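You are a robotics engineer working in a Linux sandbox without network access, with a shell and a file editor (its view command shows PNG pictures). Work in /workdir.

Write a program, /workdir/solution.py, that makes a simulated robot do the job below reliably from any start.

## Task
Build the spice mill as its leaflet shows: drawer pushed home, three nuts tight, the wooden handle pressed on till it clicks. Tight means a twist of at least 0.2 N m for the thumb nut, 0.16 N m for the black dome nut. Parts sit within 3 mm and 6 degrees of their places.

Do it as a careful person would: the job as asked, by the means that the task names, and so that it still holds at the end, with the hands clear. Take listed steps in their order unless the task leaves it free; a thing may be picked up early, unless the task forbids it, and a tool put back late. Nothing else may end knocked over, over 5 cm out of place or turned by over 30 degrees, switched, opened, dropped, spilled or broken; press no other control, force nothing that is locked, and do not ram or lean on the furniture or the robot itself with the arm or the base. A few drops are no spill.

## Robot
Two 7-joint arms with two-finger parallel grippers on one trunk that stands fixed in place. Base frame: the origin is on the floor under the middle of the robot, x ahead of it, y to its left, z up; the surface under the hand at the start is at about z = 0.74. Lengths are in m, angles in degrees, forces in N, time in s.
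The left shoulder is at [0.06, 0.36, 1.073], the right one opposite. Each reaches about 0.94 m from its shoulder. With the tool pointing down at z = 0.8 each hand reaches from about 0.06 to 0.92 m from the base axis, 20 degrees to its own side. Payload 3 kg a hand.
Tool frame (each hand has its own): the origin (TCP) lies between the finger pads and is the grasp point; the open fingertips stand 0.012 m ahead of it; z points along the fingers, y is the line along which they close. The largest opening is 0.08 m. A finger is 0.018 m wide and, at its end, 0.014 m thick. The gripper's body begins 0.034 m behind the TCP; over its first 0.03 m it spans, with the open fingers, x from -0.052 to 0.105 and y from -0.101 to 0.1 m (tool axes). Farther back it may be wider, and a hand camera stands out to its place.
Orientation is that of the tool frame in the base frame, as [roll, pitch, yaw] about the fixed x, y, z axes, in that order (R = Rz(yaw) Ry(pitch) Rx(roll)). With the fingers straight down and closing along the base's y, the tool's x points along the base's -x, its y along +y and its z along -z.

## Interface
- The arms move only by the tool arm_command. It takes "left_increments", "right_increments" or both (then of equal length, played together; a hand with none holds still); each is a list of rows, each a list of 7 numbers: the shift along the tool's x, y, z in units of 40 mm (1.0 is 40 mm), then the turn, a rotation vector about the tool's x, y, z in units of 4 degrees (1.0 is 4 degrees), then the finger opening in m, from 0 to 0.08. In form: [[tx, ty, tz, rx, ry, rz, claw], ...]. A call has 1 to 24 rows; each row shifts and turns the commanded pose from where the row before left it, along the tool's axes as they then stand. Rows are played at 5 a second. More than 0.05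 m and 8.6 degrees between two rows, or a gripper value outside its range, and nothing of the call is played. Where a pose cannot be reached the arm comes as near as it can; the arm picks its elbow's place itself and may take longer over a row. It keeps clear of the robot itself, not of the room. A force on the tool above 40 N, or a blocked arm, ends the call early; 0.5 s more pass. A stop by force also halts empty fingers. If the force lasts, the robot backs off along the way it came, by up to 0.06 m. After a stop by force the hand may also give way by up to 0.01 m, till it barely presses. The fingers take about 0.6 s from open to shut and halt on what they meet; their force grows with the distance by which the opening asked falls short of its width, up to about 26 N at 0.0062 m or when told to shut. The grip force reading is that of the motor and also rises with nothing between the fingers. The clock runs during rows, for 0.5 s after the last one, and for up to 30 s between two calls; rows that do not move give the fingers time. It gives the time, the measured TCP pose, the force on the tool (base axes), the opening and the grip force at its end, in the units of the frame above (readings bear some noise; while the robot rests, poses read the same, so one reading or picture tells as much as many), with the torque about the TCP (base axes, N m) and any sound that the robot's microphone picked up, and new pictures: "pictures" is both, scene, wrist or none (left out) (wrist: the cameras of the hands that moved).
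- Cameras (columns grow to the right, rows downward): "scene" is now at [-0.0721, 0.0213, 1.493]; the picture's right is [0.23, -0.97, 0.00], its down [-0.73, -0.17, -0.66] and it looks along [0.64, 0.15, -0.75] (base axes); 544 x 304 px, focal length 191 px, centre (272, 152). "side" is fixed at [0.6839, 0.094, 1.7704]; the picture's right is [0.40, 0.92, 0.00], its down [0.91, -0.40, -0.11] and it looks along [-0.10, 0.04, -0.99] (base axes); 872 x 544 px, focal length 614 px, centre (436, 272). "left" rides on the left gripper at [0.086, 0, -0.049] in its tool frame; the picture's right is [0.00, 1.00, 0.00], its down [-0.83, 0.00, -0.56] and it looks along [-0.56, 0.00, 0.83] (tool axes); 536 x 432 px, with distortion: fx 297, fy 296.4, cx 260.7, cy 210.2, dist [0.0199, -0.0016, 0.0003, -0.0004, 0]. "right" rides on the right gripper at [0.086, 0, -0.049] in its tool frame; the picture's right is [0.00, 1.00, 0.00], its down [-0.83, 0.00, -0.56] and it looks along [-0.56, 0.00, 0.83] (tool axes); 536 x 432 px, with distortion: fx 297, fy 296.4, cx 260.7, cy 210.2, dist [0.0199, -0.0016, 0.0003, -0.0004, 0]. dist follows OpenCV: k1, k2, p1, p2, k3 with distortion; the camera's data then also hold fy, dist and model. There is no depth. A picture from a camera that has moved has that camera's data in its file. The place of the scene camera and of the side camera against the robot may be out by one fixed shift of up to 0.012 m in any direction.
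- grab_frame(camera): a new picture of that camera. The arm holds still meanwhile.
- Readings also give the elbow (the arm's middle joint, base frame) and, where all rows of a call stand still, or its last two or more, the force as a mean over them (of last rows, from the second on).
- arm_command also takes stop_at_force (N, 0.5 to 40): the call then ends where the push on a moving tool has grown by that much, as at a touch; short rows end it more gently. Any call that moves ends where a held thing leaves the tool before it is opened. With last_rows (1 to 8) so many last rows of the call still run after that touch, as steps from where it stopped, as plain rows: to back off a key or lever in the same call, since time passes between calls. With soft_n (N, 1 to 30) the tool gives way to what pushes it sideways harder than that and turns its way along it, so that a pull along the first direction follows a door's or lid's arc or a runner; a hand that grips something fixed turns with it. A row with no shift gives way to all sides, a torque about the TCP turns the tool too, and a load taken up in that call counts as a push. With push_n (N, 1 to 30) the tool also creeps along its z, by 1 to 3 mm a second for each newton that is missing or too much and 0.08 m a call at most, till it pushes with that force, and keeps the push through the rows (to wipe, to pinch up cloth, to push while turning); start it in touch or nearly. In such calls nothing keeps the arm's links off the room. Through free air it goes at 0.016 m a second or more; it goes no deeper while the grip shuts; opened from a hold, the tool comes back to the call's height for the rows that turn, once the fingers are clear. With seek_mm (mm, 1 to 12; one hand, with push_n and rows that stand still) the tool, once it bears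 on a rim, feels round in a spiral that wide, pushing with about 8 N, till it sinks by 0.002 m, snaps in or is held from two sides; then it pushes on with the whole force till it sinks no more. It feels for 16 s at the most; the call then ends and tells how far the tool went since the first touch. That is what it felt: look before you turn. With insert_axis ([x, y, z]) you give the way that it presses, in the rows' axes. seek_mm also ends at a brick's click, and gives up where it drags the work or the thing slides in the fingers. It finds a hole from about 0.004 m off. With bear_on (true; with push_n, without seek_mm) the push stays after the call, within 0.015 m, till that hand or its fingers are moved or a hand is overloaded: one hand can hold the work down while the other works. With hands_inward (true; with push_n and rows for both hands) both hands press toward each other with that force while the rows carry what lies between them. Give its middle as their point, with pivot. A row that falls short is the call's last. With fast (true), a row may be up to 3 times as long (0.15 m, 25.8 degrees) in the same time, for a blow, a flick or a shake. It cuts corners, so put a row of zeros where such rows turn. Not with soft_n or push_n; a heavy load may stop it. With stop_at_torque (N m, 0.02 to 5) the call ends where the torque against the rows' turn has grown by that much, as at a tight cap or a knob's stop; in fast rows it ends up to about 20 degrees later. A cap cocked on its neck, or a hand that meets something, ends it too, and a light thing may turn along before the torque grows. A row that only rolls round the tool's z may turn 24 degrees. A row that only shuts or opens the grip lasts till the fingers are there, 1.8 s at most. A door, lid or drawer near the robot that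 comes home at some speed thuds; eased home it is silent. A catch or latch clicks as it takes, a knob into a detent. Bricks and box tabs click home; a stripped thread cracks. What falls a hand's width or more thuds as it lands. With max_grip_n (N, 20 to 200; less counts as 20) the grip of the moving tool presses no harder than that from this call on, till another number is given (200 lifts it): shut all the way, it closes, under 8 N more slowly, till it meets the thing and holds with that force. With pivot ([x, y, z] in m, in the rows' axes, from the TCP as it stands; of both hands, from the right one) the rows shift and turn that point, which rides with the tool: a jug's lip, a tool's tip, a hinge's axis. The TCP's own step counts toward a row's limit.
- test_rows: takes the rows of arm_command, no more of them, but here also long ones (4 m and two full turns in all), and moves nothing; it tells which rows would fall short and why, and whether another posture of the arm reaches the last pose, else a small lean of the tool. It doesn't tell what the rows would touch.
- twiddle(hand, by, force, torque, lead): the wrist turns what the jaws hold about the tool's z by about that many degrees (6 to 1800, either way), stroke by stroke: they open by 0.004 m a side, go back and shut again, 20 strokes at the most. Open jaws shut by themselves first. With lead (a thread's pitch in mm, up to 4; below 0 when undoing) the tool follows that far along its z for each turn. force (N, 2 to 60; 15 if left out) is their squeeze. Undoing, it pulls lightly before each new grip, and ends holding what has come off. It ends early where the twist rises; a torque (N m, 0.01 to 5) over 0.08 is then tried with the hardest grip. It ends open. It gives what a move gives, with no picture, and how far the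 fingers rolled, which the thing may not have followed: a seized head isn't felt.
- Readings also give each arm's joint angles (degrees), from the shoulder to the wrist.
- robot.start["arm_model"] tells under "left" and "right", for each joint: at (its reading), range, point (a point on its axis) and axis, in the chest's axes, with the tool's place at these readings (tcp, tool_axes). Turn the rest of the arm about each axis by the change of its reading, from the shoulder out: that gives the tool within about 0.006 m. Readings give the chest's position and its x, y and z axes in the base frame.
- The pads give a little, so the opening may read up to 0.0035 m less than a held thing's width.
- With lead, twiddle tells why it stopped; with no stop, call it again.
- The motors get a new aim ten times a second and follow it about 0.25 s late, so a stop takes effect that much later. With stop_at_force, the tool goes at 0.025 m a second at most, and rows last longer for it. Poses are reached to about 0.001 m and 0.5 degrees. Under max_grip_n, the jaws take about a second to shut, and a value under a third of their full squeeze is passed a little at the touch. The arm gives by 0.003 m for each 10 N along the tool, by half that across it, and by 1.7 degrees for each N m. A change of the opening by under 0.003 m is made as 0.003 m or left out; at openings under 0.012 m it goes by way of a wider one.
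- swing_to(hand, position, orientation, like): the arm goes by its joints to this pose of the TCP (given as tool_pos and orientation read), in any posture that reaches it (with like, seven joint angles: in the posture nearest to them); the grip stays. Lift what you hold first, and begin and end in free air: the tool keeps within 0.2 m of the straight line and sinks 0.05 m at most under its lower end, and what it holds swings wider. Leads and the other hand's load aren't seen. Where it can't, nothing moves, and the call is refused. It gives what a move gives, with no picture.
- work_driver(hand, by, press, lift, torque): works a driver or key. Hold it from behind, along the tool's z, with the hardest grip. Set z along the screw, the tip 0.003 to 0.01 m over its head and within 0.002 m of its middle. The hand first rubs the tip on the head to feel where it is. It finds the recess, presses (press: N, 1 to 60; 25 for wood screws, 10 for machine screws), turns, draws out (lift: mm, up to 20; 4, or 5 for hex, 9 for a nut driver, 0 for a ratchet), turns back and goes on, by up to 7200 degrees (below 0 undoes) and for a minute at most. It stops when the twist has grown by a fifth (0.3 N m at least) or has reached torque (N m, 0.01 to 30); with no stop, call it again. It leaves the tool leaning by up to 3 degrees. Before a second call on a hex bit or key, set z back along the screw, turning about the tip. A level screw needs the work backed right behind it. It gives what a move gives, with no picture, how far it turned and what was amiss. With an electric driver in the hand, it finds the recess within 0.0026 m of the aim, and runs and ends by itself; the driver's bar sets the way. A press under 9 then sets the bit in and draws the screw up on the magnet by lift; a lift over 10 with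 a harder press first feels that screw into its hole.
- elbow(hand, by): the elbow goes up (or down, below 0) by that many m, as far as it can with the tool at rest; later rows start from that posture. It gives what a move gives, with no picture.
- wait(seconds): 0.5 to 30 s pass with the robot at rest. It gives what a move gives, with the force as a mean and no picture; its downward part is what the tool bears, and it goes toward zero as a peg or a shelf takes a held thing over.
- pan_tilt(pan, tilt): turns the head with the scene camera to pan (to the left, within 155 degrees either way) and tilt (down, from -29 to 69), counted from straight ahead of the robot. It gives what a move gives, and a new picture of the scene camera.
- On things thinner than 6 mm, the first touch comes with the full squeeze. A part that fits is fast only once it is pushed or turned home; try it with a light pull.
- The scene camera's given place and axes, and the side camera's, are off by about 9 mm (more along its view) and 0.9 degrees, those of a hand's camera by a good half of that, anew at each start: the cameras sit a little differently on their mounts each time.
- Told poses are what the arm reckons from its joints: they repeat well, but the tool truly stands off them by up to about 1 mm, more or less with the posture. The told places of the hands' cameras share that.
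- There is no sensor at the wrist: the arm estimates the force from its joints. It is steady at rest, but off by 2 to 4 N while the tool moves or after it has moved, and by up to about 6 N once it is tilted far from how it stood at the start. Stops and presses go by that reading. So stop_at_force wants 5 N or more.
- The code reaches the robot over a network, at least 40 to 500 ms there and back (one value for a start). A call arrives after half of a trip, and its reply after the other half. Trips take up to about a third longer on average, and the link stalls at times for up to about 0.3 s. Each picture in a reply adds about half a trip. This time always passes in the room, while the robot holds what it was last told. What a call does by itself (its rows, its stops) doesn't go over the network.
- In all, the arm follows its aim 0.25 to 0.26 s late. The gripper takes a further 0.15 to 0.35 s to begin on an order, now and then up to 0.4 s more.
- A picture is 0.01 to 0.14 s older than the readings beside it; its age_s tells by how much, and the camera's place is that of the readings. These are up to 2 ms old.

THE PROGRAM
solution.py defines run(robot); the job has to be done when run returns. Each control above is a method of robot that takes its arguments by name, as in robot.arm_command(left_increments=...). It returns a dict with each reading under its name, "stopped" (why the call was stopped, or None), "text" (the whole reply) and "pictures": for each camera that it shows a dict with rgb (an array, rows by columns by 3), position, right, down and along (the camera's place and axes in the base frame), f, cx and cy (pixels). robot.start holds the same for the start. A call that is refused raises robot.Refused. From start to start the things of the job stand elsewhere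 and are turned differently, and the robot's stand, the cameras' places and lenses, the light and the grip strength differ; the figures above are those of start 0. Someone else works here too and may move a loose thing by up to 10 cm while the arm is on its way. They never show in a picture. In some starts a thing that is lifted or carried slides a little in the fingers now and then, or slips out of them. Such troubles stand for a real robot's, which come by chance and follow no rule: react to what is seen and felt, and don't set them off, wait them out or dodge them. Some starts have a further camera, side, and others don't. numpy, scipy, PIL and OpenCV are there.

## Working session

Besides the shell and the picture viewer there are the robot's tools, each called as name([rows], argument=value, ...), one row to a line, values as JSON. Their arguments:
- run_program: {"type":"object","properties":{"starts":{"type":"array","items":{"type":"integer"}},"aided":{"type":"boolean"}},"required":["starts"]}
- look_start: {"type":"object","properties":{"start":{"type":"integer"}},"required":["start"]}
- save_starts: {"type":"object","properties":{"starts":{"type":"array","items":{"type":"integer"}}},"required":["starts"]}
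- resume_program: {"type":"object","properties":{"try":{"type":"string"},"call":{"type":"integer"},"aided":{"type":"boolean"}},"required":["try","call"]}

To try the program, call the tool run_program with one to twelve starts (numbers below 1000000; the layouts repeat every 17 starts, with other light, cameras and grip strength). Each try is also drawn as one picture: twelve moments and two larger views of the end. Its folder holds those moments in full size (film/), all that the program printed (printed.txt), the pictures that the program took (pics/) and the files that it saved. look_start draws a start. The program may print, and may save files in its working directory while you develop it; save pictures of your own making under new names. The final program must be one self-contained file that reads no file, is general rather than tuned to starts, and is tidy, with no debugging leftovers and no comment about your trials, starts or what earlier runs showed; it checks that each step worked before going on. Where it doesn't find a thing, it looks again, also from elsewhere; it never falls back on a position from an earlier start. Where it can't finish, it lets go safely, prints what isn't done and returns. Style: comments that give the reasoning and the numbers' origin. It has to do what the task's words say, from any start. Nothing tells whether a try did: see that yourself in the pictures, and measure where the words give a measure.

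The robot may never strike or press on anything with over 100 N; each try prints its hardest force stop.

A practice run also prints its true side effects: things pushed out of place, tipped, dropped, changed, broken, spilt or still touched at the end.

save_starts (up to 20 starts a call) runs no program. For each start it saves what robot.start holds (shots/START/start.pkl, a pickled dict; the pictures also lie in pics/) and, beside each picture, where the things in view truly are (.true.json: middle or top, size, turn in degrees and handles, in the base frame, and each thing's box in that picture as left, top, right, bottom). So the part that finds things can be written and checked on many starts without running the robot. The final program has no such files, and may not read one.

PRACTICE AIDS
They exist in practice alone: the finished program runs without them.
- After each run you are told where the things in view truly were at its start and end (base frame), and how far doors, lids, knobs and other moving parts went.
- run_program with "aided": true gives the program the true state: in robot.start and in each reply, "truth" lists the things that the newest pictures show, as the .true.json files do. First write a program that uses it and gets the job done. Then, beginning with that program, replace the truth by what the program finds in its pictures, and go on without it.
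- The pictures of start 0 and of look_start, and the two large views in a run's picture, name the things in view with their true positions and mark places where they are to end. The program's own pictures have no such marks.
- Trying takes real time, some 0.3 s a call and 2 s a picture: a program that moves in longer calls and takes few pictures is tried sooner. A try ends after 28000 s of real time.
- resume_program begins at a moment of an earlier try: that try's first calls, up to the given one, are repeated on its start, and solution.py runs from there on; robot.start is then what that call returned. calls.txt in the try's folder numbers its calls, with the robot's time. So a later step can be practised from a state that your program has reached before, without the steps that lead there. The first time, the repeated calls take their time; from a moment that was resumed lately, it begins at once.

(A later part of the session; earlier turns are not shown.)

```bash
cd /workdir; ls; ls src dev runs; cat src/a_head.py src/b_geom.py /tmp/mm.py src/c_shape.py
```

```text
dev
pics
runs
shots
solution.py
src
start0
tt.py
dev:
base0.py
cal.py
fit0.py
h1.py
head0.py
k.py
kin0.py
m0.py
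m1.py
m2.py
m3.py
mk.sh
parts0.py
plot.py
t1.py
t10.py
t11.py
t12.py
t13.py
t14.py
t15.py
t16.py
t2.py
t3.py
t4.py
t5.py
t6.py
t7.py
t8.py
t9.py
u.py

runs:
002_start3
003_start0
004_start4
005_start4
006_start4
007_start0
007_start1
007_start10
007_start2
007_start3
007_start5
007_start6
007_start7
007_start8
007_start9
008_start4
009_start4
010_start4
011_start4
012_start4
013_start4
014_start4
015_start4
016_start4
017_start4
018_start4
019_start4

src:
a_head.py
b_geom.py
c_shape.py
f_arm.py
"""Builds the spice mill in the twelve steps of its leaflet.

The hand cameras survey the table, which calibrates them, shows the parts and
gives a map of all else that stands there.  Each part is then looked at from
close by, gripped, measured in the fingers, lowered onto the mill by feel and
looked at again.  A step that fails is begun anew from a fresh look.
"""
from functools import cached_property, lru_cache
from itertools import combinations, product

import cv2
import numpy as np
from numpy.linalg import inv, norm
from scipy.optimize import least_squares
from scipy.spatial.transform import Rotation

MM = 0.001
TABLE = 0.74   # as the task gives it; the survey measures it anew


class Trouble(Exception):
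    """A step went otherwise than planned."""


# ---------------------------------------------------------------------------
# Poses are 4 x 4 matrices; lengths are in m and angles in degrees.
# ---------------------------------------------------------------------------

def turn(axis, angle):
    """Rotation about the axis 0, 1 or 2; an array of angles gives a stack."""
    a = np.radians(angle)
    i, j = (axis + 1) % 3, (axis + 2) % 3
    T = np.tile(np.eye(4), np.shape(a) + (1, 1))
    T[..., i, i] = T[..., j, j] = np.cos(a)
    T[..., j, i] = np.sin(a)
    T[..., i, j] = -np.sin(a)
    return T


def rx(angle):
    return turn(0, angle)


def ry(angle):
    return turn(1, angle)


def rz(angle):
    return turn(2, angle)


def shift(x=0.0, y=0.0, z=0.0):
    T = np.eye(4)
    T[:3, 3] = x, y, z
    return T


def pose(position, rotation):
    T = shift(*position)
    T[:3, :3] = rotation
    return T


def twist(v):
    """The pose of a shift v[:3] with a rotation vector v[3:] (radians)."""
    return pose(v[:3], Rotation.from_rotvec(v[3:]).as_matrix())


def apply(T, points):
    return points @ np.swapaxes(T[..., :3, :3], -1, -2) + T[..., None, :3, 3]


def rotvec(T):
    return Rotation.from_matrix(T[:3, :3]).as_rotvec()


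def angle_of(T):
    return np.degrees(norm(rotvec(T)))


def yaw_of(T):
    return np.degrees(np.arctan2(T[1, 0], T[0, 0]))


def tilt_of(T):
    return np.degrees(np.arccos(np.clip(T[2, 2], -1, 1)))


def wrap(angle, period=360):
    return (angle + period / 2) % period - period / 2


def unit(v):
    return v / np.maximum(norm(v, axis=-1, keepdims=True), 1e-12)


def between(A, B, share):
    """The pose part of the way from A to B, straight and turning evenly."""
    T = A @ twist(np.r_[0, 0, 0, share * rotvec(inv(A) @ B)])
    T[:3, 3] = A[:3, 3] + share * (B[:3, 3] - A[:3, 3])
    return T


DOWN = ry(180)   # fingers down, closing along y, camera on the robot's side
def mm(x=0.0, y=0.0, z=0.0):
    return shift(x * MM, y * MM, z * MM)
COLOURS={}
# ---------------------------------------------------------------------------
# Shapes.  They are written in mm and serve both for finding a thing in a
# picture (edges, colours) and for keeping clear of it (distances).
# ---------------------------------------------------------------------------

def spread(a, b, step):
    """Evenly spaced points along the line from a to b."""
    n = max(1, int(round(norm(np.subtract(b, a)) / step)))
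    return a + np.multiply.outer((np.arange(n) + 0.5) / n, np.subtract(b, a))


class Box:
    def __init__(self, x, y, z, colour=None):
        self.low, self.high = np.array([x, y, z], float).T * MM
        self.colour = colour

    def distance(self, p):
        d = np.maximum(self.low - p, p - self.high)
        return norm(np.maximum(d, 0), axis=-1) + np.minimum(d.max(-1), 0)

    def edges(self, step):
        """Rows of a point and the edge's direction there."""
        rows = []
        for axis in range(3):
            for side in product((False, True), repeat=2):
                a = np.where(np.insert(side, axis, False), self.high, self.low)
                b = np.where(np.insert(side, axis, True), self.high, self.low)
                rows += [np.r_[p, unit(b - a)] for p in spread(a, b, step)]
        return np.array(rows)

    def skin(self, step):
        """Rows of a point, the outward normal and whether it is curved."""
        rows = []
        for axis, out in product(range(3), (-1, 1)):
            ticks = [spread([a], [b], step)[:, 0] for a, b in zip(self.low, self.high)]
            ticks[axis] = [self.high[axis] if out > 0 else self.low[axis]]
            rows += [np.r_[p, out * np.eye(3)[axis], 0] for p in product(*ticks)]
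        return np.array(rows)


class Lathe:
    """A closed (radius, height) outline, counter-clockwise, turned about z."""

    def __init__(self, outline, colour=None, at=np.eye(4)):
        self.corners = np.array(outline, float) * MM
        self.sides = np.roll(self.corners, -1, 0) - self.corners
        self.colour, self.at = colour, at
        r, z = self.corners[:, 0].max(), self.corners[:, 1]
        hull = apply(at, np.array(list(product((-r, r), (-r, r), (z.min(), z.max())))))
        self.low, self.high = hull.min(0), hull.max(0)

    def distance(self, p):
        p = (p - self.at[:3, 3]) @ self.at[:3, :3]
        r, z = np.hypot(p[..., 0], p[..., 1]), p[..., 2]
        nearest, inside = np.full(r.shape, np.inf), np.zeros(r.shape, bool)
        for (r0, z0), (dr, dz) in zip(self.corners, self.sides):
            if r0 == 0 and dr == 0:
                continue
            t = np.clip(((r - r0) * dr + (z - z0) * dz) / (dr * dr + dz * dz), 0, 1)
            nearest = np.minimum(nearest, np.hypot(r - r0 - t * dr, z - z0 - t * dz))
            if dz:
                inside ^= ((z > z0) != (z > z0 + dz)) & (r < r0 + (z - z0) * dr / dz)
        return np.where(inside, -nearest, nearest)

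    def ring(self, r, z, direction, count):
        R = (self.at @ rz((np.arange(count) + 0.5) * 360 / count))[:, :3]
        return np.c_[R @ [r, 0, z, 1], R @ np.r_[direction, 0]]

    def edges(self, step):
        way = unit(self.sides)
        sharp = (way * np.roll(way, 1, 0)).sum(1) < np.cos(np.radians(32))
        return np.vstack([self.ring(r, z, [0, 1, 0], max(16, int(2 * np.pi * r / step)))
                          for r, z in self.corners[sharp] if r > 0])

    def skin(self, step, count=None):
        rows = [self.ring(r, z, unit(np.array([side[1], 0, -side[0]])),
                          count or max(4, int(2 * np.pi * r / step)))
                for corner, side in zip(self.corners, self.sides)
                for r, z in spread(corner, corner + side, step) if r > 0]
        rows = np.vstack(rows)
        return np.c_[rows, np.abs(rows[:, 3:] @ self.at[:3, 2]) < 0.95]


def rod(radius, z0, z1, colour=None, at=np.eye(4)):
    return Lathe([(0, z0), (radius, z0), (radius, z1), (0, z1)], colour, at)


def tube(bore, radius, z0, z1, colour):
    return Lathe([(bore, z0), (radius, z0), (radius, z1), (bore, z1)], colour)


class Shape:
    """Solids less cuts, with sample points on the edges and on the skin."""

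    def __init__(self, solids, cuts=(), step=2):
        self.solids, self.cuts, self.step = solids, cuts, step * MM
        self.low = np.min([s.low for s in solids], 0)
        self.high = np.max([s.high for s in solids], 0)
        self.middle, self.radius = (self.low + self.high) / 2, norm(self.high - self.low) / 2

    def distance(self, p, within=0.03):
        """Signed distance of points; all that is farther reads as `within`."""
        d = np.full(p.shape[:-1], within)
        for solid in self.solids:
            near = ((p > solid.low - within) & (p < solid.high + within)).all(-1)
            if near.any():
                d[near] = np.minimum(d[near], solid.distance(p[near]))
        for cut in self.cuts:
            near = ((p > cut.low) & (p < cut.high)).all(-1)
            if near.any():
                d[near] = np.maximum(d[near], -cut.distance(p[near]))
        return d

    @cached_property
    def edges(self):
        """Of the eight points round a real edge, an odd number of pairs is solid."""
        rows = np.vstack([s.edges(self.step) for s in [*self.solids, *self.cuts]])
        u = unit(np.cross(rows[:, 3:], [0.31, 0.53, 0.79]))
        v = np.cross(rows[:, 3:], u)
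        a = np.radians(np.arange(0, 360, 7.5))[:, None, None]
        solid = (self.distance(rows[:, :3] + 0.2 * MM * (np.cos(a) * u + np.sin(a) * v), MM) < 0).mean(0)
        return rows[(solid > 0.05) & (solid < 0.95) & (np.abs(solid - 0.5) > 0.06)]

    def exposed(self, rows):
        out = 0.2 * MM * rows[:, 3:6]
        return (self.distance(rows[:, :3] + out, MM) > 0) & (self.distance(rows[:, :3] - out, MM) < 0)

    @cached_property
    def curved(self):
        """Points and normals all round the curved faces, for their outlines."""
        rows = [s.skin(self.step, 60) for s in self.solids if isinstance(s, Lathe)]
        rows = np.vstack(rows + [np.zeros((0, 7))])
        return rows[(rows[:, 6] > 0) & self.exposed(rows), :6]

    @cached_property
    def skin(self):
        """Rows of a point, its normal and the number of its colour."""
        rows = []
        for solid in self.solids:
            rows.append(solid.skin(2 * self.step))
            rows[-1][:, 6] = list(COLOURS).index(solid.colour) if solid.colour else -1
        rows = np.vstack(rows)
        return rows[self.exposed(rows)]
```

```bash
cd /workdir; cat src/f_arm.py; cat dev/t16.py
```

```text
# ---------------------------------------------------------------------------
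# The arms.  Link lengths and joint ranges are those of robot.start["arm_model"].
# ---------------------------------------------------------------------------

UPPER_ARM = np.array([0.0825, 0, 0.316])
FOREARM = np.array([-0.0825, 0, 0.384])
WRIST, HAND = 0.088, 0.207
JOINT_RANGE = np.array([[-164, 164], [-99, 99], [-164, 164], [6, 174], [-164, 164], [-33, 179], [-209, 119]])

# Balls (x, y, z, radius in mm) that cover the links, by the frame they ride on.
BALLS = {
    0: [(0, 0, 130, 65), (0, 0, 210, 65)],
    1: [(-82, 0, -60, 65), (0, -55, 0, 62), (0, 55, 0, 62)],
    2: [(-82, 0, 90, 62), (-82, 0, 170, 62)],
    3: [(0, 55, -160, 48), (0, 85, -110, 35), (0, 90, -60, 38), (0, 80, 0, 55)],
    4: [(0, 0, 0, 58), (-88, 0, -25, 55), (-88, 0, 25, 52)],
    5: [(0, 0, -135, 50), (0, -58, -120, 36), (0, 58, -120, 36)],
}
BALL_RADII = np.array([b[3] for balls in BALLS.values() for b in balls]) * MM
COMPASS = unit(np.array([d for d in product((-1, 0, 1), repeat=3) if np.abs(d).sum() in (1, 3)]))

# The gripper, from the task's figures and the hand cameras' view of the fingers.
PALM = Shape([Box((-28, 28), (-102, 102), (-100, -34)), Box((-52, -28), (-22, 22), (-100, -55)),
              Box((28, 68), (-12, 12), (-62, -34)), Box((68, 107), (-18, 18), (-72, -32))], step=6)
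PALM_POINTS = np.vstack([PALM.skin[:, :3], PALM.edges[::2, :3]])
FINGER = [((-9, 9), (0, 14), (-6, 12)), ((-10, 10), (7, 21), (-15, -6)),
          ((-10, 10), (12, 27), (-24, -15)), ((-10, 10), (18, 33), (-34, -24))]


@lru_cache(None)
def fingers(opening):
    """The shape of both fingers at an opening in whole mm."""
    return Shape([Box(x, sorted(side * (opening / 2 + np.array(y))), z)
                  for x, y, z in FINGER for side in (-1, 1)], step=5)


def finger_points(opening):
    return fingers(round(opening / MM)).edges[:, :3]


class Arm:
    def __init__(self, robot, side):
        self.robot, self.side, self.reading = robot, side, robot.start
        self.outward = 1 if side == "left" else -1
        # The left arm counts its odd joints the other way round.
        self.signs = np.where(np.arange(7) % 2, 1, -self.outward)
        self.shoulder = np.zeros(3)
        self.shoulder = self.tool[:3, 3] - self.frames(self.joints)[-1][:3, 3]
        self.claw = self.opening
        self.mount = np.eye(4)   # where the camera truly sits, against its told place
        self.table = TABLE       # the table's height as this arm reckons it

    @property
    def tool(self):
        rotation = Rotation.from_euler("xyz", self.reading[self.side + "_orientation"], degrees=True)
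        return pose(self.reading[self.side + "_tool_pos"], rotation.as_matrix())

    @property
    def joints(self):
        return np.array(self.reading[self.side + "_joint angles"])

    @property
    def opening(self):
        return self.reading[self.side + "_gripper_width"]

    def frames(self, joints):
        """Upper arm, elbow before and after its joint, wrist likewise, and tool."""
        q = joints * self.signs
        frames = [shift(*self.shoulder) @ rz(q[..., 0]) @ ry(q[..., 1])]
        frames.append(frames[-1] @ rz(q[..., 2]) @ shift(*UPPER_ARM))
        frames.append(frames[-1] @ ry(q[..., 3]))
        frames.append(frames[-1] @ shift(*FOREARM) @ rz(q[..., 4]))
        frames.append(frames[-1] @ ry(q[..., 5]))
        frames.append(frames[-1] @ shift(-WRIST) @ rz(q[..., 6]) @ shift(z=HAND))
        return frames

    def balls(self, joints):
        frames = self.frames(joints)
        return np.concatenate([apply(frames[k], np.array(b)[:, :3] * MM) for k, b in BALLS.items()], -2)

    def postures(self, tool):
        """All postures that reach a pose, in closed form for each angle of the last joint."""
        q7 = np.arange(*JOINT_RANGE[6], 2.0) * self.signs[6]
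        wrist = tool @ shift(z=-HAND) @ rz(-q7) @ shift(WRIST)
        reach = np.einsum("nji,nj->ni", wrist[:, :3, :3], wrist[:, :3, 3] - self.shoulder)
        a, b = norm(UPPER_ARM), norm(FOREARM)
        with np.errstate(invalid="ignore"):
            q4 = np.degrees(np.arccos(((reach ** 2).sum(1) - a * a - b * b) / (2 * a * b))
                            + np.arctan2(*UPPER_ARM[::2]) - np.arctan2(*FOREARM[::2]))
            along = (ry(-q4)[:, :3, :3] @ UPPER_ARM + FOREARM)[:, 2]
            half = np.degrees(np.arccos(along / np.hypot(reach[:, 0], reach[:, 2])))
        found = []
        for bend, flip in product((1, -1), repeat=2):
            q6 = np.degrees(np.arctan2(-reach[:, 0], reach[:, 2])) + bend * half
            x, y, _ = np.einsum("nij,nj->in", ry(q6)[:, :3, :3], reach)
            q5 = 180 - np.degrees(np.arctan2(y, x))
            R = wrist @ ry(-q6) @ rz(-q5) @ ry(-q4)
            q123 = np.degrees([np.arctan2(flip * R[:, 1, 2], flip * R[:, 0, 2]),
                               flip * np.arccos(np.clip(R[:, 2, 2], -1, 1)),
                               np.arctan2(flip * R[:, 2, 1], -flip * R[:, 2, 0])])
            found.append(np.c_[q123.T, q4, q5, q6, q7] * self.signs)
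        middle = JOINT_RANGE.mean(1)
        q = middle + wrap(np.vstack(found) - middle)
        # Rows need some play at each joint; at 26 degrees the elbow is straight.
        return q[(self.play(q) > 6).all(1) & (q[:, 3] > 42)]

    @staticmethod
    def play(joints):
        return np.minimum(joints - JOINT_RANGE[:, 0], JOINT_RANGE[:, 1] - joints)

    def strain(self, joints):
        """Small for an upright elbow that is well bent, and joints far from their ends."""
        ease = ((joints[..., [0, 2, 4]] / [90, 45, 140]) ** 2).sum(-1)
        cramp = (np.maximum(0, 1 - self.play(joints) / 25) ** 2).sum(-1)
        return ease + 2 * cramp + np.maximum(0, (70 - joints[..., 3]) / 20) ** 2

    def call(self, control, **arguments):
        self.reading = getattr(self.robot, control)(**arguments)
        return self.reading["stopped"]

    def swing(self, joints, tool):
        angles = Rotation.from_matrix(tool[:3, :3]).as_euler("xyz", degrees=True)
        try:
            stopped = self.call("swing_to", hand=self.side, position=tool[:3, 3].tolist(),
                                orientation=angles.tolist(), like=joints.tolist())
        except self.robot.Refused as refusal:
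            stopped = refusal
        if stopped:
            raise Trouble(f"the {self.side} arm's swing ended early: {stopped}")

    def rows(self, poses, **options):
        """Plays the steps from pose to pose; returns why they stopped, if they did."""
        steps = [inv(a) @ b for a, b in zip(poses, poses[1:])]
        rows = [[*(s[:3, 3] / 0.04).tolist(), *(np.degrees(rotvec(s)) / 4).tolist(), self.claw] for s in steps]
        for first in range(0, len(rows), 24):
            if self.call("arm_command", **{self.side + "_increments": rows[first:first + 24]}, **options):
                break
        return self.reading["stopped"]

    def line(self, goal, step=15 * MM, **options):
        start = self.tool
        count = 1 + int(max(norm(goal[:3, 3] - start[:3, 3]) / step, angle_of(inv(start) @ goal) / 5))
        return self.rows([between(start, goal, k / count) for k in range(count + 1)] + [goal], **options)

    def move(self, goal, step=15 * MM):
        """A straight move through free air."""
        if self.line(goal, step):
            raise Trouble(f"the {self.side} arm's move ended early: {self.reading['stopped']}")

    def feel(self, goal, step=2 * MM, force=6):
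        """A slow move that ends at a touch; returns how far short of the goal it ended."""
        stopped = self.line(goal, step, stop_at_force=force)
        if stopped and "held thing" in stopped:
            raise Trouble(f"the part left the {self.side} hand")
        return norm(goal[:3, 3] - self.tool[:3, 3])

    def grip(self, opening):
        self.claw = float(np.clip(opening, 0, 0.08))
        self.rows([np.eye(4)] * 2)
        return self.opening

    def look(self):
        return View(self.robot.grab_frame(camera=self.side)["pictures"][self.side], self)


CAMERA = mm(86, 0, -49) @ ry(-34.1)
def view_pose(eye, lean, heading):
    return shift(*eye) @ rz(heading) @ ry(-lean) @ DOWN @ inv(CAMERA)
SURVEY=[(.34,.31,8,15),(.44,.31,12,25),(.54,.31,14,25),(.65,.31,22,15),(.63,.13,24,-45),(.55,.11,18,-90),(.46,.11,18,-125),(.42,.13,15,-60)]
def run(robot):
    arms=[Arm(robot,s) for s in('left','right')]
    def go(a,T):
        q=a.postures(T); q=q[np.argmin(a.strain(q)+((q-a.joints)**2).sum(1)/100**2)]; a.swing(q,T)
    park=lambda a: go(a,shift(.3,.36*a.outward,1.15)@DOWN)
    park(arms[1])
    for a in arms:
        for x,y,l,h in SURVEY:
            go(a,view_pose((x,y*a.outward,1.11),l,h*a.outward)); robot.grab_frame(camera=a.side)
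        park(a)
```

```bash
cd /workdir/dev; cat cal.py; echo ------; cat fit0.py; echo -----; cat m0.py m1.py m2.py; echo ----; cat u.py
```

```text
exec(open('head0.py').read()); exec(open('../src/b_geom.py').read())
from u import ld,montage
from scipy.optimize import least_squares
import time,sys
class View:
    def __init__(s,pic):
        s.rgb=pic['rgb']; R=np.c_[pic['right'],pic['down'],pic['along']]
        s.told=pose(pic['position'],Rotation.from_matrix(R).as_matrix()); s.T=s.told
        s.K=np.array([[pic['f'],0,pic['cx']],[0,pic.get('fy',pic['f']),pic['cy']],[0,0,1]]); s.dist=np.array(pic.get('dist',np.zeros(5)),float)
    def project(s,P,T=None):
        c=apply(inv(s.T if T is None else T),P); z=np.maximum(c[...,2],1e-3); x=c[...,0]/z; y=c[...,1]/z
        r=np.minimum(x*x+y*y,3); k1,k2,p1,p2,k3=s.dist; g=1+r*(k1+r*(k2+r*k3))
        return np.stack([s.K[0,0]*(x*g+2*p1*x*y+p2*(r+2*x*x))+s.K[0,2]+PO,s.K[1,1]*(y*g+p1*(r+2*y*y)+2*p2*x*y)+s.K[1,2]+PO],-1)
    def rays(s,uv):
        n=cv2.undistortPoints(np.reshape(uv-PO,(-1,1,2)).astype(float),s.K,s.dist)[:,0]; return np.c_[n,np.ones(len(n))]
PO=0
def onplane(T,rays,z):
    d=rays@T[:3,:3].T; return T[:3,3]+d*((z-T[2,3])/d[:,2])[:,None]
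def ortho(v,z,res=.001):
    X,Y=np.meshgrid(np.arange(.25,.85,res),np.arange(-.4,.55,res),indexing='ij')
    uv=v.project(np.stack([X,Y,X*0+z],-1)).astype(np.float32)
    g=np.log(v.rgb.astype(np.float32).sum(2)+20); m=np.ones(g.shape,np.float32); m[300:]=0
    g=cv2.remap(g,uv,None,cv2.INTER_LINEAR); m=cv2.remap(m,uv,None,cv2.INTER_NEAREST)
    g=cv2.GaussianBlur(g,(0,0),1)-cv2.GaussianBlur(g,(0,0),8)
    m=cv2.erode(m,np.ones((25,25)),borderValue=0)
    return (128+127*np.tanh(g/.08)).astype(np.uint8),m.astype(np.uint8)
def calib(V,rounds=3,verbose=True):
    x=np.zeros(7)
    for rnd in range(rounds):
        z=.74+x[6]
        O=[ortho(v,z) for v in V]; M=[]
        for i in range(len(V)):
            for j in range(i):
                m=O[i][1]&O[j][1]
                if m.sum()<2000: continue
                p=cv2.goodFeaturesToTrack(O[i][0],300,.005,10,mask=m,blockSize=15)
                kw=dict(winSize=(25,25),maxLevel=2 if rnd==0 else 0)
                q,st,_=cv2.calcOpticalFlowPyrLK(O[i][0],O[j][0],p,None,**kw)
                r,st2,_=cv2.calcOpticalFlowPyrLK(O[j][0],O[i][0],q,None,**kw)
                p,q,r=p[:,0],q[:,0],r[:,0]
                cc=np.array([cv2.matchTemplate(cv2.getRectSubPix(O[i][0],(25,25),tuple(a)),cv2.getRectSubPix(O[j][0],(25,25),tuple(b)),cv2.TM_CCOEFF_NORMED)[0,0] for a,b in zip(p,q)])
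                ok=(norm(p-r,axis=1)<.5)&(cc>.8)&(norm(p-q,axis=1)<20)
                w=lambda a:np.c_[.25+a[:,1]*.001,-.4+a[:,0]*.001,np.full(len(a),z)]
                if ok.sum()>3: M.append((i,j,V[i].rays(V[i].project(w(p[ok]))),V[j].rays(V[j].project(w(q[ok])))))
        def res(y):
            D=twist(y[:6]); E=y[7:].reshape(-1,6); T=[v.told@D@twist(e) for v,e in zip(V,E)]
            o=[]
            for i,j,a,b in M:
                c=apply(inv(T[j]),onplane(T[i],a,.74+y[6])); o.append(((c[:,:2]/c[:,2:]-b[:,:2])*297).ravel())
            e=np.concatenate(o)/.3; e=e/(1+e*e/sc**2)**(.25 if rnd==0 else .45)
            return np.r_[e,(E/[.0003,.0003,.0003,.0005,.0005,.0005]).ravel()*3,y[:7]/.01]
        sc=3 if rnd==0 else 2
        S=least_squares(res,np.r_[x,np.zeros(6*len(V))],x_scale=.001)
        x=S.x[:7]
        for v,e in zip(V,S.x[7:].reshape(-1,6)): v.T=v.told@twist(x[:6])@twist(e)
        if verbose: print(np.round(x[:3]*1e3,2),np.round(np.degrees(x[3:6]),2),round(x[6]*1e3,2),len(S.fun)//2,round(np.median(np.abs(S.fun))*.3,3))
    if verbose: print(np.round(S.x[7:].reshape(-1,6)*[1e3,1e3,1e3,57,57,57],2))
    return x,O
if __name__=='__main__':
  for PO in (0,-.5):
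    for h in('left','right'):
        V=[View(ld(f'../runs/005_start4/cal_{h}{i}.pkl')['pic']) for i in range(6)]
        t=time.time(); x,O=calib(V); print(h,PO,time.time()-t)
  montage([o[0]*o[1] for o in O[:4]],'../pics/a.png',2)
------
from m0 import *
exec(open('parts0.py').read()); exec(open('../src/c_shape.py').read())
def visible(P,eye,things):
    d=eye-P; L=norm(d,axis=1,keepdims=True); d=d/L; ok=np.ones(len(P),bool)
    t=np.r_[.8,1.5,np.arange(2.5,20,1.5),np.arange(20,150,3)]*MM
    Q=P[:,None]+d[:,None]*t[:,None]
    for sh,T in things: ok&=(sh.distance(apply(inv(T),Q.reshape(-1,3)),.1*MM).reshape(len(P),-1)>-.03*MM).all(1)
    return ok
def samples(sh,T,v):
    eye=apply(inv(T),v.T[None,:3,3])[0]
    c=sh.curved; w=unit(eye-c[:,:3]); k=np.abs((w*c[:,3:]).sum(1))<.0524*norm(np.cross(w,c[:,3:]),axis=1)
    rows=np.vstack([sh.edges,np.c_[c[k,:3],unit(np.cross(w[k],c[k,3:]))]])
    return rows[visible(rows[:,:3],eye,[(sh,np.eye(4))])]
def overlay(v,sh,T,S=4,size=500):
    r=samples(sh,T,v); uv=v.project(apply(T,r[:,:3])); c=(uv.min(0)+uv.max(0))/2; S=size/(np.ptp(uv,axis=0).max()+20)
    M=np.array([[S,0,size/2-S*c[0]],[0,S,size/2-S*c[1]]]); im=np.clip(cv2.warpAffine(v.rgb,M,(size,size),flags=cv2.INTER_CUBIC)*1.5,0,255).astype(np.uint8)
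    for p in uv@M[:,:2].T+M[:,2]: cv2.circle(im,tuple(np.round(p*16).astype(int)),14,(0,255,255),-1,shift=4)
    return im[::-1,::-1].copy()
def peaks(v,sh,T,L):
    r=samples(sh,T,v); P=apply(T,r[:,:3]); uv=v.project(P); t=v.project(P+r[:,3:]@T[:3,:3].T*1e-4)-uv
    k=(norm(t,axis=1)>.04)&(uv>8).all(1)&(uv<[527,423]).all(1); uv,t=uv[k],unit(t[k]); n=t[:,::-1]*[1,-1]
    s=np.arange(-L-1,L+1.01,.25); im=cv2.GaussianBlur(v.rgb.astype(np.float32),(0,0),.7)
    p=sum(cv2.remap(im,(uv[:,None]+n[:,None]*s[:,None]+t[:,None]*o).astype(np.float32),None,cv2.INTER_CUBIC) for o in(-1.5,0,1.5))/3
    g=norm(p[:,6:]-p[:,:-6],axis=2)/(p[:,3:-3].mean(2)+30); s=s[3:-3]
    j=np.argmax(g*np.exp(-.5*(s/L)**2),1); ii=np.arange(len(j)); ok=(g[ii,j]>.08)&(j>0)&(j<len(s)-1)
    return np.flatnonzero(k)[ok],(uv+n*s[j][:,None])[ok],n[ok],np.minimum(g[ii,j],.3)[ok]/.3
def measure(make,dims,T,views,dof=(0,1),Ls=(5,4,3,2,2,1.5),free=None):
    names=list(dims) if free is None else free; dims=dict(dims)
    for L in Ls:
        sh=make(**dims); A=[];b=[]
        for v in views:
            r=samples(sh,T,v); k,uv,n,w=peaks(v,sh,T,L); P=r[k,:3]; u0=v.project(apply(T,P)); e=((uv-u0)*n).sum(1); J=[]
            for a in dof: J.append(((v.project(apply(shift(*T[:3,3])@twist(np.eye(6)[a]*(1e-5 if a<3 else 1e-4))@shift(*-T[:3,3])@T,P))-u0)*n).sum(1)/.01)
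            from scipy.spatial import cKDTree
            for nm in names:
                s2=make(**{**dims,nm:dims[nm]+.002}); allp=np.vstack([s2.edges[:,:3],s2.curved[:,:3]]); d,i=cKDTree(allp).query(P)
                J.append(np.where(d<1e-5,((v.project(apply(T,allp[i]))-u0)*n).sum(1)/.002,0))
            w=w/np.sqrt(1+(e/(L/3))**2); A.append(np.array(J).T*w[:,None]); b.append(e*w)
        A=np.vstack(A); b=np.concatenate(b); x=np.linalg.solve(A.T@A+np.eye(A.shape[1])*2,A.T@b)
        d=np.zeros(6); d[list(dof)]=x[:len(dof)]; T=shift(*T[:3,3])@twist(d*[1e-3,1e-3,1e-3,1e-2,1e-2,1e-2])@shift(*-T[:3,3])@T
        for nm,y in zip(names,x[len(dof):]): dims[nm]+=y
    print(make.__name__,np.round(T[:3,3]*1e3,1),round(yaw_of(T),1),round(tilt_of(T),1),{k:round(float(y),2) for k,y in dims.items()},round(float(np.median(np.abs(b))),2))
    return [overlay(v,make(**dims),T,size=400) for v in views]
-----
from cal import *
MOUNT={'left':[-5.36,-0.32,0.83,0.03,0.17,0.33],'right':[-2.82,1.78,0.66,0.37,-0.05,-0.02]}
def V4(n,run='004'):
    h='right' if n[:2] in('dr','ba','wa','cr') or n=='case_end2' or 'right' in n else 'left'
    v=View(ld(f'../runs/{run}_start4/{n}.pkl')['pic']); m=np.array(MOUNT[h]); v.T=v.told@twist(np.r_[m[:3]/1e3,np.radians(m[3:])]); return v
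def slab(v,o,ex,ey,xr,yr,S,step=10,gain=1.5):
    X,Y=np.meshgrid(np.arange(xr[0],xr[1],1/S),np.arange(yr[1],yr[0],-1/S))
    uv=v.project(np.array(o)+(X[...,None]*np.array(ex)+Y[...,None]*np.array(ey))/1e3).astype(np.float32)
    im=np.clip(cv2.remap(v.rgb,uv,None,cv2.INTER_CUBIC)*gain,0,255).astype(np.uint8); ov=im.copy()
    for x in range(-200,200,step):
        u=int(round((x-xr[0])*S)); cv2.line(ov,(u,0),(u,9999),(0,255,255),1); cv2.putText(im,str(x),(u+1,im.shape[0]-3),0,.35,(255,255,255))
        w=int(round((yr[1]-x)*S)); cv2.line(ov,(0,w),(9999,w),(0,255,255),1); cv2.putText(im,str(x),(1,w-1),0,.35,(255,255,255))
    return cv2.addWeighted(im,.75,ov,.25,0)
def prof(v,o,*a,**k):
    d=np.array(o)-v.T[:3,3]; ex=unit(np.array([d[1],-d[0],0])); return slab(v,o,ex,[0,0,1],*a,**k)
if __name__=='__main__':
    C=shift(.484,.02,.74)@rz(-120); ex,ey,ez=C[:3,:3].T; o=C[:3,3]
    montage([prof(V4('sp_side'),[.445,.212,.74],(-25,25),(-3,110),7,5),
     prof(V4('sp_low','005'),[.569,.223,.74],(-50,50),(-5,50),7,5),
     slab(V4('case_side'),o,ex,ez,(-85,85),(40,130),4.5),
     slab(V4('case_end2'),o+ex*.078,ey,ez,(-65,65),(-5,80),6),],'../pics/a.png',2)
from fit0 import *
def case(L,W,h,top0,bl,bw,bh,wl,ww,op,px,pr,ph,sr,rr,rd,hr):
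    return Shape([Box((-L,L),(-W,W),(top0,h)),Box((-bl,bl),(-bw,bw),(0,bh)),Box((-wl,wl),(-ww,ww),(bh,top0))]+[Lathe([(0,h),(pr,h),(pr,ph),(sr,ph),(sr,123),(sr-1.5,125),(0,125)],at=shift(s*px*MM)) for s in(1,-1)],
      [Box((-40,90),(-op,op),(bh,top0)),rod(rr,rd,h),rod(hr,50,rd)],step=3)
def ring(R,r,h): return Shape([tube(r,R,0,h,None)])
def hopper(n,nh,R,h0,h,ri,hi,r2,h2): return Shape([Lathe([(23.5,0),(n,0),(n,nh),(R,h0),(R,h),(ri,h),(ri,hi),(r2,h2),(r2,13)])],step=3)
def nut(R,h,h0,n,b): return Shape([Lathe([(b,0),(n,0),(n,h0),(R,h0),(R,h),(b,h)])])
def bar(L,W,h,hx,r,rc): return Shape([Box((-L,L),(-W,W),(0,h))],[rod(rc,0,h)]+[rod(r,0,h,at=shift(s*hx*MM)) for s in(1,-1)])
def washer(R,r,h): return Shape([tube(r,R,0,h,None)])
def drawer(x0,x1,x2,w,h,t,fw,fh,k0,k1,kr,nr,kz,tf): return Shape([Box((x0,x1),(-w,w),(0,h)),Box((x1,x2),(-fw,fw),(0,fh)),Lathe([(0,x2),(nr,x2),(nr,k0),(kr,k0),(kr,k1),(0,k1)],at=shift(z=kz*MM)@ry(90))],[Box((x0+t,x1-tf),(t-w,w-t),(3,h))],step=3)
def crank(a,h,s,L,w,z0,z1,px,pr,ph): return Shape([Box((-a,a),(-a,a),(0,h)),Box((a,L),(-w,w),(z0,z1)),rod(pr,z1,ph,at=shift(px*MM))],[Box((-s,s),(-s,s),(0,h))])
def handle(r,h0,R,h1,h2,r3,b): return Shape([Lathe([(b,0),(r,0),(r,h0),(R,h1),(R,h2),(R-1.2,h2+3),(r3,35.3),(0,36),(0,14),(b,14)])])
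P=lambda x,y,a=0,z=.74: shift(x,y,z)@rz(a)
V=lambda *n:[V4(x) if not x.startswith('cal') and x!='sp_low' else V4(x,'005') for x in n]
ims=[]
ims+=measure(case,dict(L=78,W=55,h=64,top0=50,bl=78,bw=55,bh=12,wl=70,ww=48,op=28,px=64,pr=6.2,ph=103,sr=3,rr=23.7,rd=58,hr=4.5),P(.484,.02,-120),V('case_top','case_side','case_end','case_end2'),(0,1,5))
ims+=measure(ring,dict(R=23,r=17,h=22),P(.623,.046),V('ring_top','ring_side'))
ims+=measure(hopper,dict(n=28.5,nh=13,R=46,h0=38,h=40,ri=42.5,hi=38,r2=22,h2=17),P(.569,.223),V('hop_top','hop_side','sp_side'))
ims+=measure(nut,dict(R=13.4,h=15,h0=4,n=8,b=3.3),P(.642,.329),V('tn_top','tn_side'))
ims+=measure(bar,dict(L=76,W=11,h=8,hx=64,r=4,rc=5),P(.616,-.161,-81,.754),V('bar_top','bar_side'),(0,1,5))
ims+=measure(washer,dict(R=13,r=4.7,h=4),P(.725,-.115,0,.754),V('wa_side','cr_top'))[:1]
ims+=measure(drawer,dict(x0=-64.5,x1=40,x2=46,w=27,h=35,t=3.5,fw=28,fh=36,k0=55,k1=64.5,kr=7.5,nr=4,kz=18,tf=4),P(.44,-.174,-59),V('dr_top','dr_side'),(0,1,5),free='x0 x1 x2 w h t fw fh k0 kr nr kz tf'.split())
ims+=measure(crank,dict(a=12,h=10,s=3.5,L=91,w=8,z0=0,z1=5,px=84,pr=3,ph=22),P(.784,-.188,-120)@shift(-.0395),V('cr_side','cr_top'),(0,1,5))
ims+=measure(handle,dict(r=9,h0=19,R=14,h1=23,h2=31,r3=9,b=3.2),P(.702,.098,118,.753)@ry(78)@shift(z=-.018),V('hd_side','hd_side2'),(0,1,2,3,4,5))
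montage(ims,'../pics/a.png',5)
from fit0 import *
def V(n,run='011'): 
    v=View(ld(f'../runs/{run}_start4/{n}.pkl')['pic']); m=np.array(MOUNT['right' if n[:2] in('wa','cr') else 'left']); v.T=v.told@twist(np.r_[m[:3]/1e3,np.radians(m[3:])]); return v
def handle(r,h0,R,h1,h2,r3,h3,r4,h4,b): return Shape([Lathe([(b,0),(r,0),(r,h0),(R,h1),(R,h2),(r3,h3),(r4,h4),(0,36),(0,14),(b,14)])])
def collar(R,r,h): return Shape([tube(r,R,0,h,None)])
def dome(R,h0,r1,r2,h2,r3,h3): return Shape([Lathe([(3,0),(R,0),(R,h0),(r1,h0+.5),(r2,h2),(r3,h3),(3.5,21.6),(0,22),(0,10),(3,10)])])
P=lambda x,y,a=0,z=.74: shift(x,y,z)@rz(a)
ims=measure(handle,dict(r=9.2,h0=20,R=14,h1=22,h2=30,r3=12.5,h3=33,r4=8,h4=35.3,b=3.2),P(.702,.099,-60,.753)@ry(78)@shift(z=-.018),[V(f'hd{i}') for i in range(4)]+[V4('hd_side'),V4('hd_side2')],(0,1,2,3,4,5),free='r h0 R h1 h2 r3 r4 b'.split())
ims+=measure(collar,dict(R=12.3,r=4.5,h=16),P(.724,.456),[V('co_a'),V('co_b')])
ims+=measure(dome,dict(R=12.8,h0=12,r1=12,r2=10.8,h2=16.5,r3=7.5,h3=20),P(.67,.403),[V('dn_a'),V('dn_b'),V('co_a'),V('co_b')],free='R h0 r2 r3'.split())
montage(ims,'../pics/a.png',4)
----
import numpy as np, pickle, cv2, json
def ray(pic,u,v):
    x=(u-pic['cx'])/pic['f']; y=(v-pic['cy'])/pic.get('fy',pic['f'])
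    if 'dist' in pic:
        K=np.array([[pic['f'],0,pic['cx']],[0,pic['fy'],pic['cy']],[0,0,1]])
        x,y=cv2.undistortPoints(np.array([[[u,v]]],float),K,np.array(pic['dist'],float)).ravel()
    return np.array(pic['right'])*x+np.array(pic['down'])*y+np.array(pic['along'])
def onz(pic,u,v,z):
    d=ray(pic,u,v); p=np.array(pic['position']); return p+d*(z-p[2])/d[2]
def start(s): return pickle.load(open(f'/workdir/shots/{s}/start.pkl','rb'))
def montage(ims, path, cols=3, gain=1.0):
    h=max(i.shape[0] for i in ims); w=max(i.shape[1] for i in ims)
    rows=(len(ims)+cols-1)//cols
    M=np.zeros((rows*h,cols*w,3),np.uint8)
    for k,i in enumerate(ims):
        if i.ndim==2: i=np.dstack([i]*3)
        M[(k//cols)*h:(k//cols)*h+i.shape[0],(k%cols)*w:(k%cols)*w+i.shape[1]]=np.clip(i*float(gain),0,255)
    cv2.imwrite(path,M[...,::-1])
def ld(p): return pickle.load(open(p,'rb'))
def truth(s): return json.load(open(f'/workdir/shots/{s}/pics/000_side.true.json'))['things']
def offset(s):
    b=[t for t in truth(s) if t['name']=='brass post']; b=max(b,key=lambda t:t['centre'][1])
    return np.array(b['centre'][:2])-[0.5,-0.319]
```

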